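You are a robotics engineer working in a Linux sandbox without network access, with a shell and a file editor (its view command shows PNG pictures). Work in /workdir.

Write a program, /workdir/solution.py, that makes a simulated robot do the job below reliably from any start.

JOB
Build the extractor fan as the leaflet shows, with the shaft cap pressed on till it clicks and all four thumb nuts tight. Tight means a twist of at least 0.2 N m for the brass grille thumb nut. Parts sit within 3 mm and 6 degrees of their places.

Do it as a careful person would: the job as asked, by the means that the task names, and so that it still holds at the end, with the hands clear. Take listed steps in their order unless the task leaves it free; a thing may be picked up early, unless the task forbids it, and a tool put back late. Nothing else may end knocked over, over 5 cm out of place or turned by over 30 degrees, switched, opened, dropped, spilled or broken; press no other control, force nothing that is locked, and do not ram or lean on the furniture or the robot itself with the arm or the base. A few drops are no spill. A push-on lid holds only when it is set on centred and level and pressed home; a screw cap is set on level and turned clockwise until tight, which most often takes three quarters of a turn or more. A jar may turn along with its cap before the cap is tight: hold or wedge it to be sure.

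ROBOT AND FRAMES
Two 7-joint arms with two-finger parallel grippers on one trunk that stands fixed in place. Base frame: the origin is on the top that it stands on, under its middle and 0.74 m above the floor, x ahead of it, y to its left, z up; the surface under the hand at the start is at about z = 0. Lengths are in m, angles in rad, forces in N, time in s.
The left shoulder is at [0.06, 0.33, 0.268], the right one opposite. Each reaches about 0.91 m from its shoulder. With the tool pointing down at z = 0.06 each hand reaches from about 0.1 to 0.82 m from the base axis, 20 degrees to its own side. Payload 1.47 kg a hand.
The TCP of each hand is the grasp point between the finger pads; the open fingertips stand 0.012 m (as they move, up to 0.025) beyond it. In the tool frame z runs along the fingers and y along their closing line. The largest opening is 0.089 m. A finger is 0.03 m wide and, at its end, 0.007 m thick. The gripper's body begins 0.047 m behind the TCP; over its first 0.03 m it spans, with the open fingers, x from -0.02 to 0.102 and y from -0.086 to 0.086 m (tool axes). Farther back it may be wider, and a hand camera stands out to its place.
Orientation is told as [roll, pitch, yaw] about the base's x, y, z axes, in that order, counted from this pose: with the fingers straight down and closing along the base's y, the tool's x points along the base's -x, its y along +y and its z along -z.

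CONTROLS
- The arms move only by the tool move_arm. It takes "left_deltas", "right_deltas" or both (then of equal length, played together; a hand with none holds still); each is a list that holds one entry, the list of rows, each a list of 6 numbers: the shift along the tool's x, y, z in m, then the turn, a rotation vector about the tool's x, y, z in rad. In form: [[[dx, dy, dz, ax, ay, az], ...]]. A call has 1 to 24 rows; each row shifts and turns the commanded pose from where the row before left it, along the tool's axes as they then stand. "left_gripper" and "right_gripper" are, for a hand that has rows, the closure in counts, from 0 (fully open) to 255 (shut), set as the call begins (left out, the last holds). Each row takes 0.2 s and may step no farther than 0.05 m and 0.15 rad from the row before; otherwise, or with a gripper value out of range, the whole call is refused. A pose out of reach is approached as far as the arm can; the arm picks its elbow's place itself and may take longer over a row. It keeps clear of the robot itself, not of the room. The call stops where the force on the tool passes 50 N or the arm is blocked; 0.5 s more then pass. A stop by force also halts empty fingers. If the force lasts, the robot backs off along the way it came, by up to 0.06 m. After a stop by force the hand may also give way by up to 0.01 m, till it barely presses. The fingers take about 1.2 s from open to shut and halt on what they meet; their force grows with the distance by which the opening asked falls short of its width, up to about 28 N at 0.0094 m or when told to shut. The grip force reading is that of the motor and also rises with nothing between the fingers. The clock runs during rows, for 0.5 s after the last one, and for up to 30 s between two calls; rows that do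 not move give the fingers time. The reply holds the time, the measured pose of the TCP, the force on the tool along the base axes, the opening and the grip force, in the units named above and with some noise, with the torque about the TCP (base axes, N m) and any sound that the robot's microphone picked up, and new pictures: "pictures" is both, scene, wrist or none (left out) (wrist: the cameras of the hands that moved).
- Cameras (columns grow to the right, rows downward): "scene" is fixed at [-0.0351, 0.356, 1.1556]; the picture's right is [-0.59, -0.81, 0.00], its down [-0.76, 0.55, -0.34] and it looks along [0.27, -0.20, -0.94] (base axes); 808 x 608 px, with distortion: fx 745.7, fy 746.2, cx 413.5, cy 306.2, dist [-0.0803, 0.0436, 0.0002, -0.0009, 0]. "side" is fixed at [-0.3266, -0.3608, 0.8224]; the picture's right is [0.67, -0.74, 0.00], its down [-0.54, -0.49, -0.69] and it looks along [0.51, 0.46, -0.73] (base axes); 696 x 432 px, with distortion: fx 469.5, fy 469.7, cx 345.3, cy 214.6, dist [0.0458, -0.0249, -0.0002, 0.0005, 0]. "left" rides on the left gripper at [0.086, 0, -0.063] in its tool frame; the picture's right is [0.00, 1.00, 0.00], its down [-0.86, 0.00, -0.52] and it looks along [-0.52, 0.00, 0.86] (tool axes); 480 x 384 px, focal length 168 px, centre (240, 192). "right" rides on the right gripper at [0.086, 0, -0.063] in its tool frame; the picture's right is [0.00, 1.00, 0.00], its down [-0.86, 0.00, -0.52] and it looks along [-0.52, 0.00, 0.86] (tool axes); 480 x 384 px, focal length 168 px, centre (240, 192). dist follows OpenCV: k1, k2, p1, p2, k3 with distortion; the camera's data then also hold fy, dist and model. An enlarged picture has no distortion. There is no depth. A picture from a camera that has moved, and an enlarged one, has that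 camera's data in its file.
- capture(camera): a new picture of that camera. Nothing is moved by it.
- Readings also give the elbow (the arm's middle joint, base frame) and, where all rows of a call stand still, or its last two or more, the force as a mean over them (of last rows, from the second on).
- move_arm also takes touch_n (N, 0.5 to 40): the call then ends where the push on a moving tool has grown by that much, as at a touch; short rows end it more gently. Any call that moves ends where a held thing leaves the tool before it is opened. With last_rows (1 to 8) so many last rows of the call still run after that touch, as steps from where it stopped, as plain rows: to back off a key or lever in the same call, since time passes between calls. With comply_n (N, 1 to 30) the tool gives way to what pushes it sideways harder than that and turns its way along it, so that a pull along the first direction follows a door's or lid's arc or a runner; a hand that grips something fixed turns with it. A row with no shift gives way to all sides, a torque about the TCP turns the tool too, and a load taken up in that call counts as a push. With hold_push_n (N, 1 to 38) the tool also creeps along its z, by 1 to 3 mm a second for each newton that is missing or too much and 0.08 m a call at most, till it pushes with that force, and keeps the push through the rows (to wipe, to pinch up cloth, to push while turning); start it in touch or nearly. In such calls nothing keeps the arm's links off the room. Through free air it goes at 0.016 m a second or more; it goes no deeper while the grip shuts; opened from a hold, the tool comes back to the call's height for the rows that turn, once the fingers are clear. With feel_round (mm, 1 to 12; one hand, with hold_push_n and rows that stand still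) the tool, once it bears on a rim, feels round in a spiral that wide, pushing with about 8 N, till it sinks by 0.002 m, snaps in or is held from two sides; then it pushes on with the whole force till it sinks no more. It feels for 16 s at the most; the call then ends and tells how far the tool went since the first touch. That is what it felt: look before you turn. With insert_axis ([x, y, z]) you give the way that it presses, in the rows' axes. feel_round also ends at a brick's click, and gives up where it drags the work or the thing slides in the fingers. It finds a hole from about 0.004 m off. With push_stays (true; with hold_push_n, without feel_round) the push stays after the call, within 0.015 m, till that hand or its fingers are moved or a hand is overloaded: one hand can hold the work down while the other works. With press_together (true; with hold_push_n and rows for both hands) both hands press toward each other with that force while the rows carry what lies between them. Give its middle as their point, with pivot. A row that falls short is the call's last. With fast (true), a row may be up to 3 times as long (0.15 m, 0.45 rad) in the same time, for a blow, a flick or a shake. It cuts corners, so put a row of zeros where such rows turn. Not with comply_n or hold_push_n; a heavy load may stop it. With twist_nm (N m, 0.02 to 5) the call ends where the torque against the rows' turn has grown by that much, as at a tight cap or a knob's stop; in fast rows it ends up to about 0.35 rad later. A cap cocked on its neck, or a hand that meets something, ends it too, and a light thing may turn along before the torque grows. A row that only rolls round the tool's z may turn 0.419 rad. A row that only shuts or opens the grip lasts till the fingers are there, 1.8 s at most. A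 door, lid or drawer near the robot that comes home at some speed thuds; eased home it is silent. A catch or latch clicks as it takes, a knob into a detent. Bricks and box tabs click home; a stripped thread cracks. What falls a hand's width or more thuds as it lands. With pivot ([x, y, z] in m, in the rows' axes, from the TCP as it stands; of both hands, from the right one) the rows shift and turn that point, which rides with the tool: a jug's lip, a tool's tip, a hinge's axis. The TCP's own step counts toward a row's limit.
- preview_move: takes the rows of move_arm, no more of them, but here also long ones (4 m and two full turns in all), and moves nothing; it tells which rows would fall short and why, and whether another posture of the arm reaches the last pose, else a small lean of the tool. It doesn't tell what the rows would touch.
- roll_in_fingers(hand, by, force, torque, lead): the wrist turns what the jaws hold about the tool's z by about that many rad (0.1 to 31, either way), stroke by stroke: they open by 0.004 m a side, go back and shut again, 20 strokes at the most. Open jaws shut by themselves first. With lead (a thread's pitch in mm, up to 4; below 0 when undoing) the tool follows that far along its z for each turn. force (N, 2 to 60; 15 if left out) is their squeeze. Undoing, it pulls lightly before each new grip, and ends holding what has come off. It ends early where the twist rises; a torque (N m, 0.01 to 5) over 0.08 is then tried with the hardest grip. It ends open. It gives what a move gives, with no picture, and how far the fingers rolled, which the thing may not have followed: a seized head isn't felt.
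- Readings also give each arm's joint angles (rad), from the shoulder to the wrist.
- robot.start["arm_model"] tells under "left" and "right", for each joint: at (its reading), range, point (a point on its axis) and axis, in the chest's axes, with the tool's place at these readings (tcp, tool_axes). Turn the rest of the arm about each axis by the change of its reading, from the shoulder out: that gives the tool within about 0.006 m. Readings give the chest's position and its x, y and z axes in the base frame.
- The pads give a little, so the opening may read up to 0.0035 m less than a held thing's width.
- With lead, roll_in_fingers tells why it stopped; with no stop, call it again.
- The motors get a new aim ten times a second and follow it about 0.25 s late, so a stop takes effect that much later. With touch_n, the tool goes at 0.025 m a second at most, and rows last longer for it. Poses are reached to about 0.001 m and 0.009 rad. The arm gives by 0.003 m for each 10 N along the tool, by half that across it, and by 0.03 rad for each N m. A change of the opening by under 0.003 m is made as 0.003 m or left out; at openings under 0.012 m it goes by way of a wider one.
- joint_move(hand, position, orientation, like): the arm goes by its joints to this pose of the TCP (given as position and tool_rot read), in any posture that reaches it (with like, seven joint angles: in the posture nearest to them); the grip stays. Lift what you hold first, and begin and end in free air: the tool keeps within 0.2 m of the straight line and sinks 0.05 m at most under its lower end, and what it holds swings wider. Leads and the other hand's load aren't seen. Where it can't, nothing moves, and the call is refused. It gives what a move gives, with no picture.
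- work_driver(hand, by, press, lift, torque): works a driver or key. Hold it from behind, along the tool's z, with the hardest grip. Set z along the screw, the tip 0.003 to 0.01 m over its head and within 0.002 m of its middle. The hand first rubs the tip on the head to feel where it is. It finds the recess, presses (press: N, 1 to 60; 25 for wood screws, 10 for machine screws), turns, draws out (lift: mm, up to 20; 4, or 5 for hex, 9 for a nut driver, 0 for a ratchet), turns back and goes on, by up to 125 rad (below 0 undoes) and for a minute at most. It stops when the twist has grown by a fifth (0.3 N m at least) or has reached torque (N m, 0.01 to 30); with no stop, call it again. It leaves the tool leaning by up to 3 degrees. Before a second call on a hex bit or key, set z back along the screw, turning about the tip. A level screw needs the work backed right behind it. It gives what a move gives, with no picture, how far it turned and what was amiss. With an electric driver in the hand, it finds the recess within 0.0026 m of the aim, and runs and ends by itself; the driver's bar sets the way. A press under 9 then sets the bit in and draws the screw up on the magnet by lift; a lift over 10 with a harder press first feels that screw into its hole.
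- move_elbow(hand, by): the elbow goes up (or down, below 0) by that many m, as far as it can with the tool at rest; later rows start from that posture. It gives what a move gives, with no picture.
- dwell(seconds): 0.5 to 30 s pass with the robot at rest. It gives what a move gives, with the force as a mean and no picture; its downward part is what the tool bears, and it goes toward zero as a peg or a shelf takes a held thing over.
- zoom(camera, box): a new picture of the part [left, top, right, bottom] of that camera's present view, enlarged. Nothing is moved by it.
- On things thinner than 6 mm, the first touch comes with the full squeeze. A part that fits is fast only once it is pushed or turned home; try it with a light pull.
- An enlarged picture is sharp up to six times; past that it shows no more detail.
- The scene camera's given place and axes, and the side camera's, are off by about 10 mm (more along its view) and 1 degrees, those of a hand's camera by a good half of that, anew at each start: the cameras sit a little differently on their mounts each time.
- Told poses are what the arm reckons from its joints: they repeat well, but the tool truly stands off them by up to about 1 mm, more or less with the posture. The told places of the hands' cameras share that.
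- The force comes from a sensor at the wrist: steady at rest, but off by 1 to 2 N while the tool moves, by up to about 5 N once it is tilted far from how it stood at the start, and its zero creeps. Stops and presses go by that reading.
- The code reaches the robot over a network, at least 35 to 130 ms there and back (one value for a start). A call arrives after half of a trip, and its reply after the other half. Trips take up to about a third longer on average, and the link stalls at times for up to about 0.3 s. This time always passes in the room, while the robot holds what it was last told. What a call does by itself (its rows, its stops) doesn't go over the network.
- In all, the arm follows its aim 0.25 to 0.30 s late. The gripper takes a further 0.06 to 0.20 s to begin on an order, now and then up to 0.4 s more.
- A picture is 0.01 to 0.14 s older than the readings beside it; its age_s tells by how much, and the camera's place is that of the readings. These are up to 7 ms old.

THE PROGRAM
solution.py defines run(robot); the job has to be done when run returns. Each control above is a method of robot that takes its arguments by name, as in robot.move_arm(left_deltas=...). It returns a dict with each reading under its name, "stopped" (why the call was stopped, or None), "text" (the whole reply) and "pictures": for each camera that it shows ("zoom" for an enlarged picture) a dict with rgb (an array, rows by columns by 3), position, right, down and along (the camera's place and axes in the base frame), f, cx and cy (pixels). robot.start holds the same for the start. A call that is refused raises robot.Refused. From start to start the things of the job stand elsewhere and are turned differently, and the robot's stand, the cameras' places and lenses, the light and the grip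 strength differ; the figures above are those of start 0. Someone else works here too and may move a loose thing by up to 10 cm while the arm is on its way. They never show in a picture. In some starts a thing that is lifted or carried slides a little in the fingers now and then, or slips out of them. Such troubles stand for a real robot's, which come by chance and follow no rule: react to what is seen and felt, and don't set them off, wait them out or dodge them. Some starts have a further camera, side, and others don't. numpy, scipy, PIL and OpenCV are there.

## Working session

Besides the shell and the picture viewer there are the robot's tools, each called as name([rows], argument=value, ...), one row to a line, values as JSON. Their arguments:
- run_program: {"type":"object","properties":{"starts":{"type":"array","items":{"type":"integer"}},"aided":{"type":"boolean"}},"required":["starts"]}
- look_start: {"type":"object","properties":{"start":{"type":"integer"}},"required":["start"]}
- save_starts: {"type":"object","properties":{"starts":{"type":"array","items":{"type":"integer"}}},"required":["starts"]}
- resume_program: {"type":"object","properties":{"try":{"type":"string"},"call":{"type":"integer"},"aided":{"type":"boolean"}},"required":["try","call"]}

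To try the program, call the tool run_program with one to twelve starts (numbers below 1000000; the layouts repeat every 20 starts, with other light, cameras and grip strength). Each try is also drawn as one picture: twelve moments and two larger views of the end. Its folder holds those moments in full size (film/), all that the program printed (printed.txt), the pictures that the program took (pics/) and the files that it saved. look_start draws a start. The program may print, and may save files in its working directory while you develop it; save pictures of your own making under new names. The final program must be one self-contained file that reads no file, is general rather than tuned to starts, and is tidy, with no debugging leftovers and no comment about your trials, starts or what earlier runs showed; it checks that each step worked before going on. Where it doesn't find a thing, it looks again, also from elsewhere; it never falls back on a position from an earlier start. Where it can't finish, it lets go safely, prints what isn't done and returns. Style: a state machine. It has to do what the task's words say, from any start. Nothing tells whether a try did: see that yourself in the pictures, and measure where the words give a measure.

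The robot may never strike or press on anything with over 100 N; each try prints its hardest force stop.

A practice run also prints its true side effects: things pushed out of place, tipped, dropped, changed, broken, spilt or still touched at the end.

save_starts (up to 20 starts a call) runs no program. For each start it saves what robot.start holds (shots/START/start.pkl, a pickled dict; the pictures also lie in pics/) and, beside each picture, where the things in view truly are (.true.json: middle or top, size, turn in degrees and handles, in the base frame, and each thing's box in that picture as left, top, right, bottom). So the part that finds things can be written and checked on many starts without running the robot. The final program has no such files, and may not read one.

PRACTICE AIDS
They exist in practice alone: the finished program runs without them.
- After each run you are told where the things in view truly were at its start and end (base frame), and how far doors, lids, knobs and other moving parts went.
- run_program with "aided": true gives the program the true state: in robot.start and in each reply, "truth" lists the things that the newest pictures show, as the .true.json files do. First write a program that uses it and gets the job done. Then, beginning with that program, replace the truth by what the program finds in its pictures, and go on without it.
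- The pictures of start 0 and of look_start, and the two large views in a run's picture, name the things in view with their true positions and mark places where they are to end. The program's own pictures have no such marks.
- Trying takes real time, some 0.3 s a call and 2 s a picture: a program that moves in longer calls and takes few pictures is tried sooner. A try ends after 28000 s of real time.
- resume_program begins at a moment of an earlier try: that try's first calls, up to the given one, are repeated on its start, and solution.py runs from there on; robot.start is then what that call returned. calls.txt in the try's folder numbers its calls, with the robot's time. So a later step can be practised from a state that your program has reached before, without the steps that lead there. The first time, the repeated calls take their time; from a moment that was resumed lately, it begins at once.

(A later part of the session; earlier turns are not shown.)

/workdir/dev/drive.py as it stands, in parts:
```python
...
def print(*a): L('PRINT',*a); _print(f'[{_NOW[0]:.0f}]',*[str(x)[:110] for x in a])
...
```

View /workdir/v/a.png

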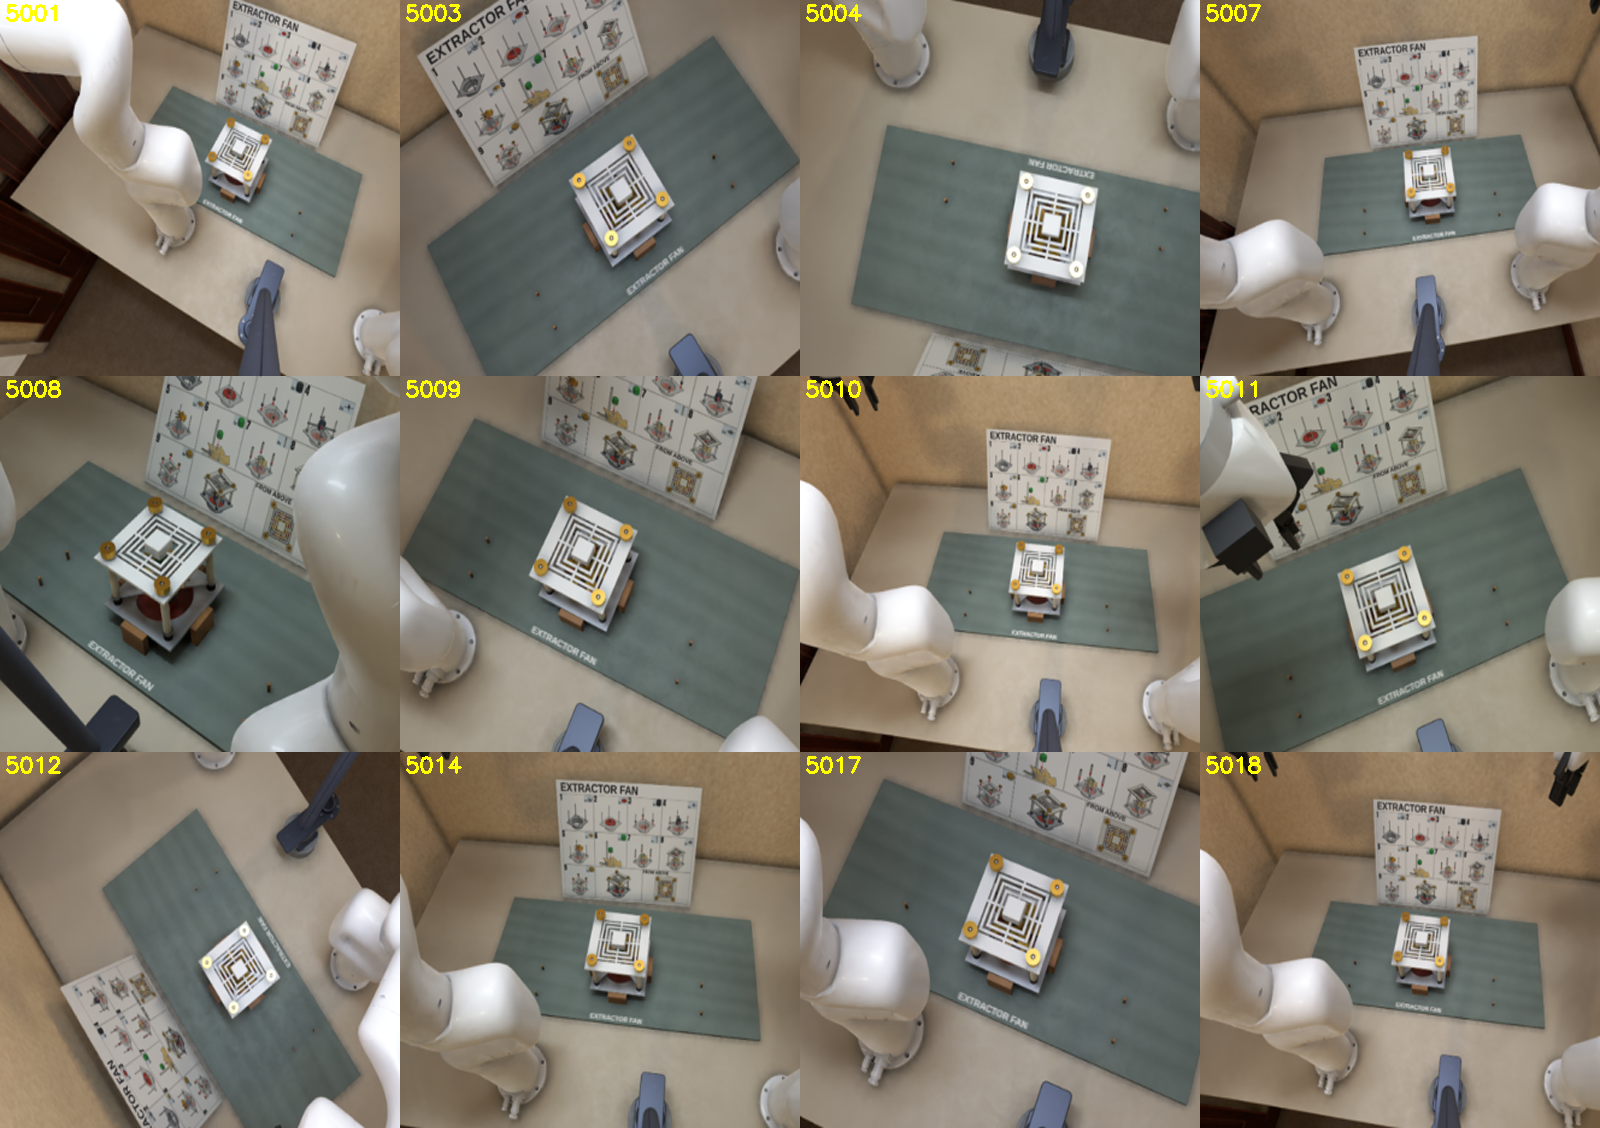

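```bash
cd /workdir && cat runs/031_start5010/pics/$(ls runs/031_start5010/pics | grep json | tail -1); echo; python3 - <<'P'
import glob,json,numpy as np,cv2,os
for s,lo,hi in (('5010',0.70,0.80),('5014',0.72,1.0),('5004',0.2,1.0)):
    fs=sorted(glob.glob(f'runs/031_start{s}/pics/*_zoom.png'),key=lambda f:int(os.path.basename(f).split('_')[0]))
    print(s,len(fs))
    sel=fs[-130:] if s!='5004' else fs[-220:]
    if s=='5010': sel=fs[-100:-40]
    if s=='5014': sel=fs[-84:]
    W=14 if s=='5004' else 12
    ims=[]
    for f in sel:
        im=cv2.resize(cv2.imread(f),(128,102),interpolation=cv2.INTER_AREA)
        cv2.putText(im,os.path.basename(f).split('_')[0],(2,12),0,0.4,(0,255,255),1); ims.append(im)
    while len(ims)%W: ims.append(np.zeros_like(ims[0]))
    cv2.imwrite(f'v/s{s}.png',np.vstack([np.hstack(ims[i:i+W]) for i in range(0,len(ims),W)]))
P
```

```text
{"position": [0.4563, -0.053, 0.2791], "right": [-0.6171, -0.7868, -0.0001], "down": [-0.6716, 0.5267, 0.5212], "along": [-0.4101, 0.3217, -0.8534], "f": 344.5, "cx": 260.5, "cy": 125.3, "age_s": 0.022}
5010 317
5014 309
5004 313
```

View /workdir/v/s5010.png

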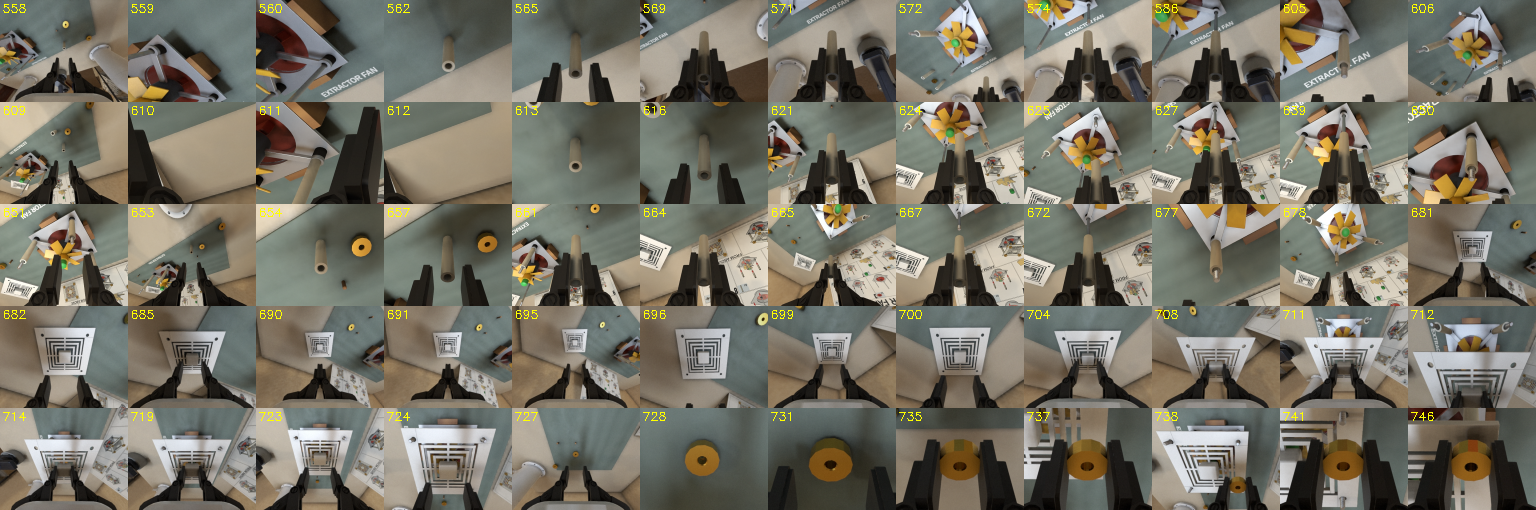

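View /workdir/v/s5014.png

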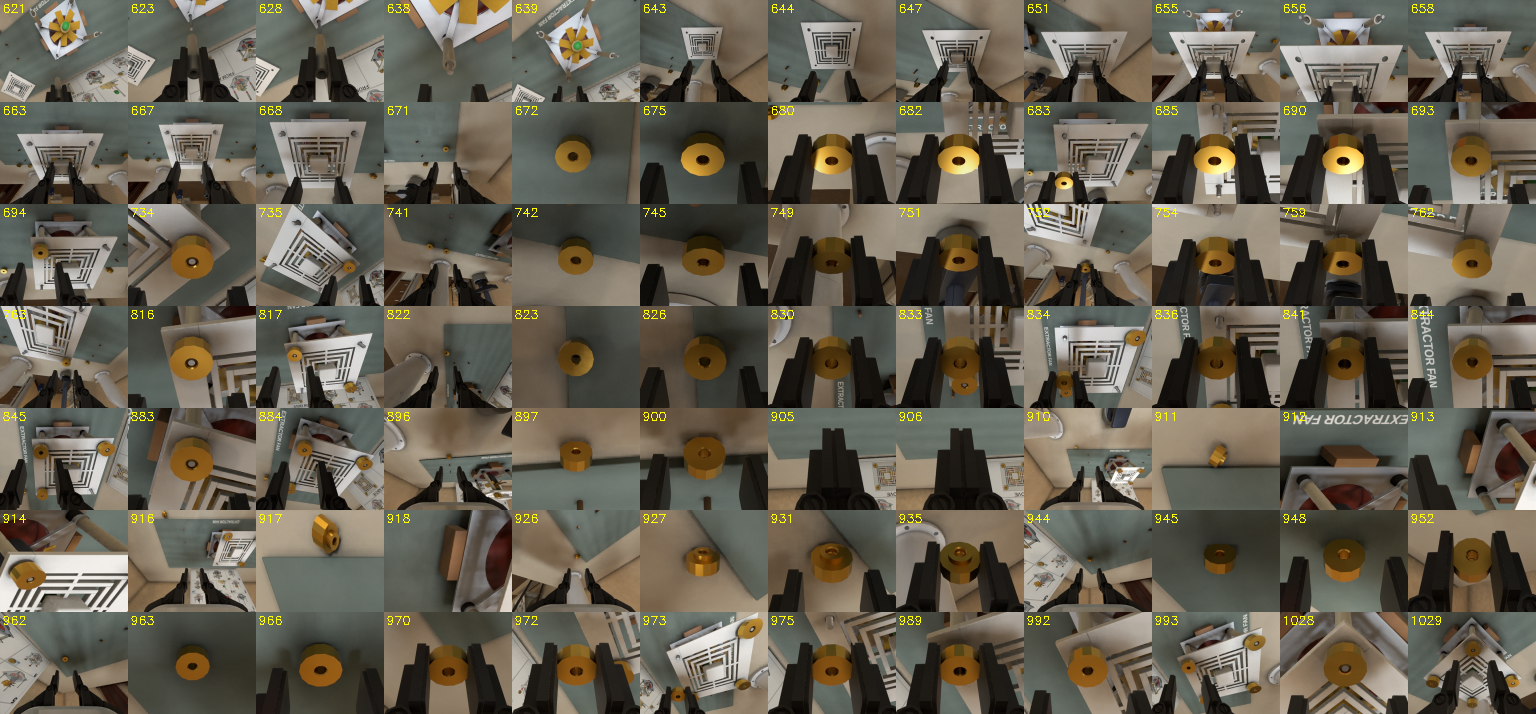

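View /workdir/v/s5004.png

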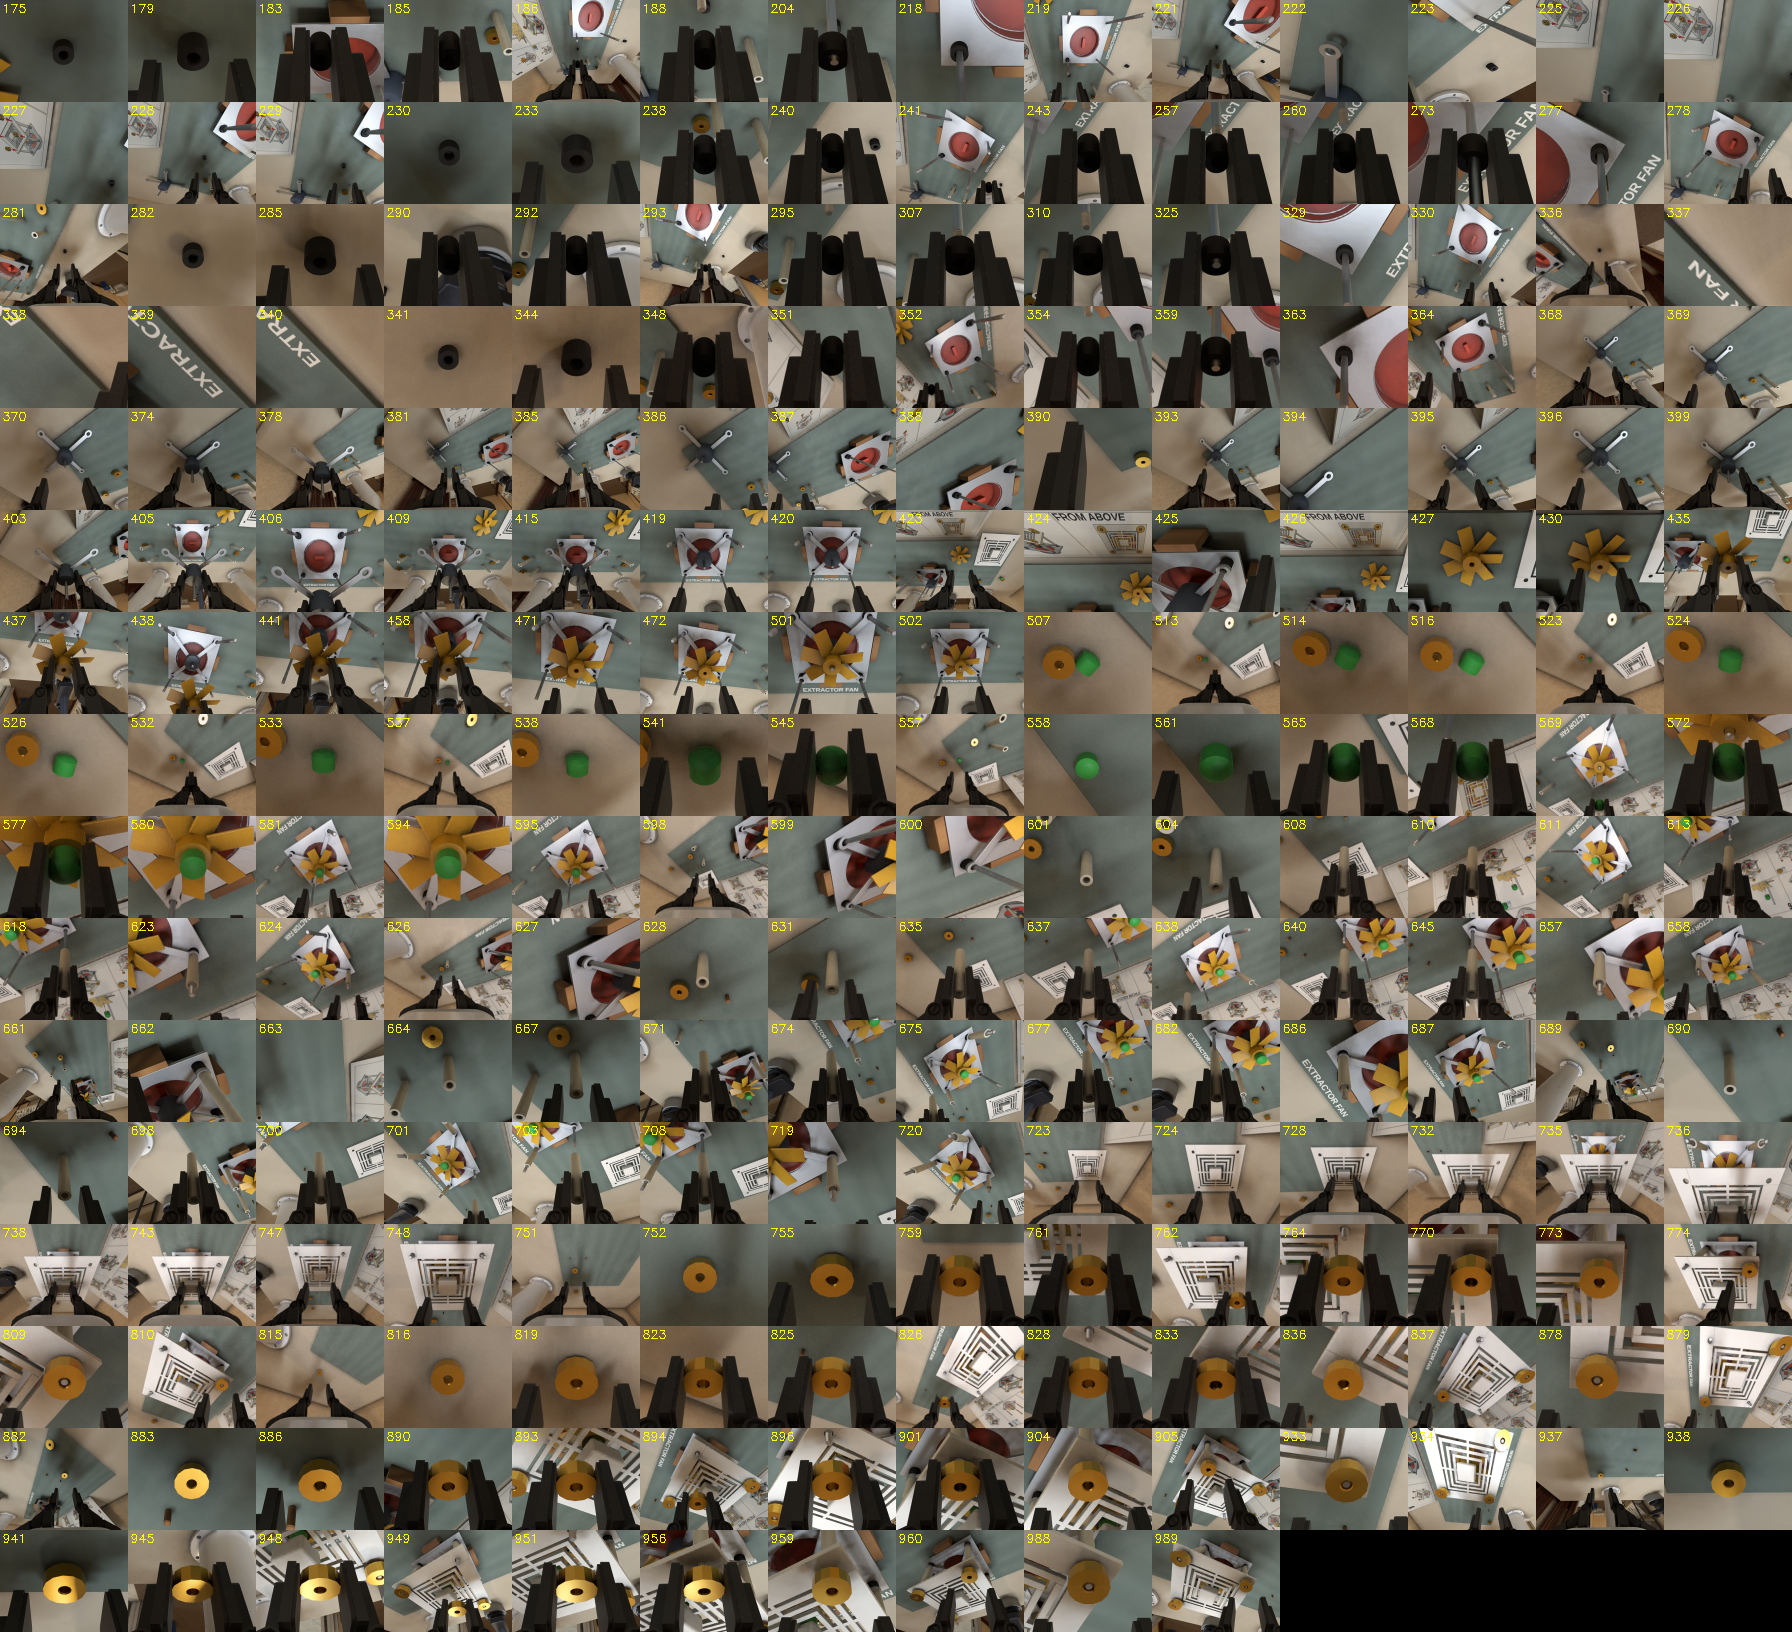

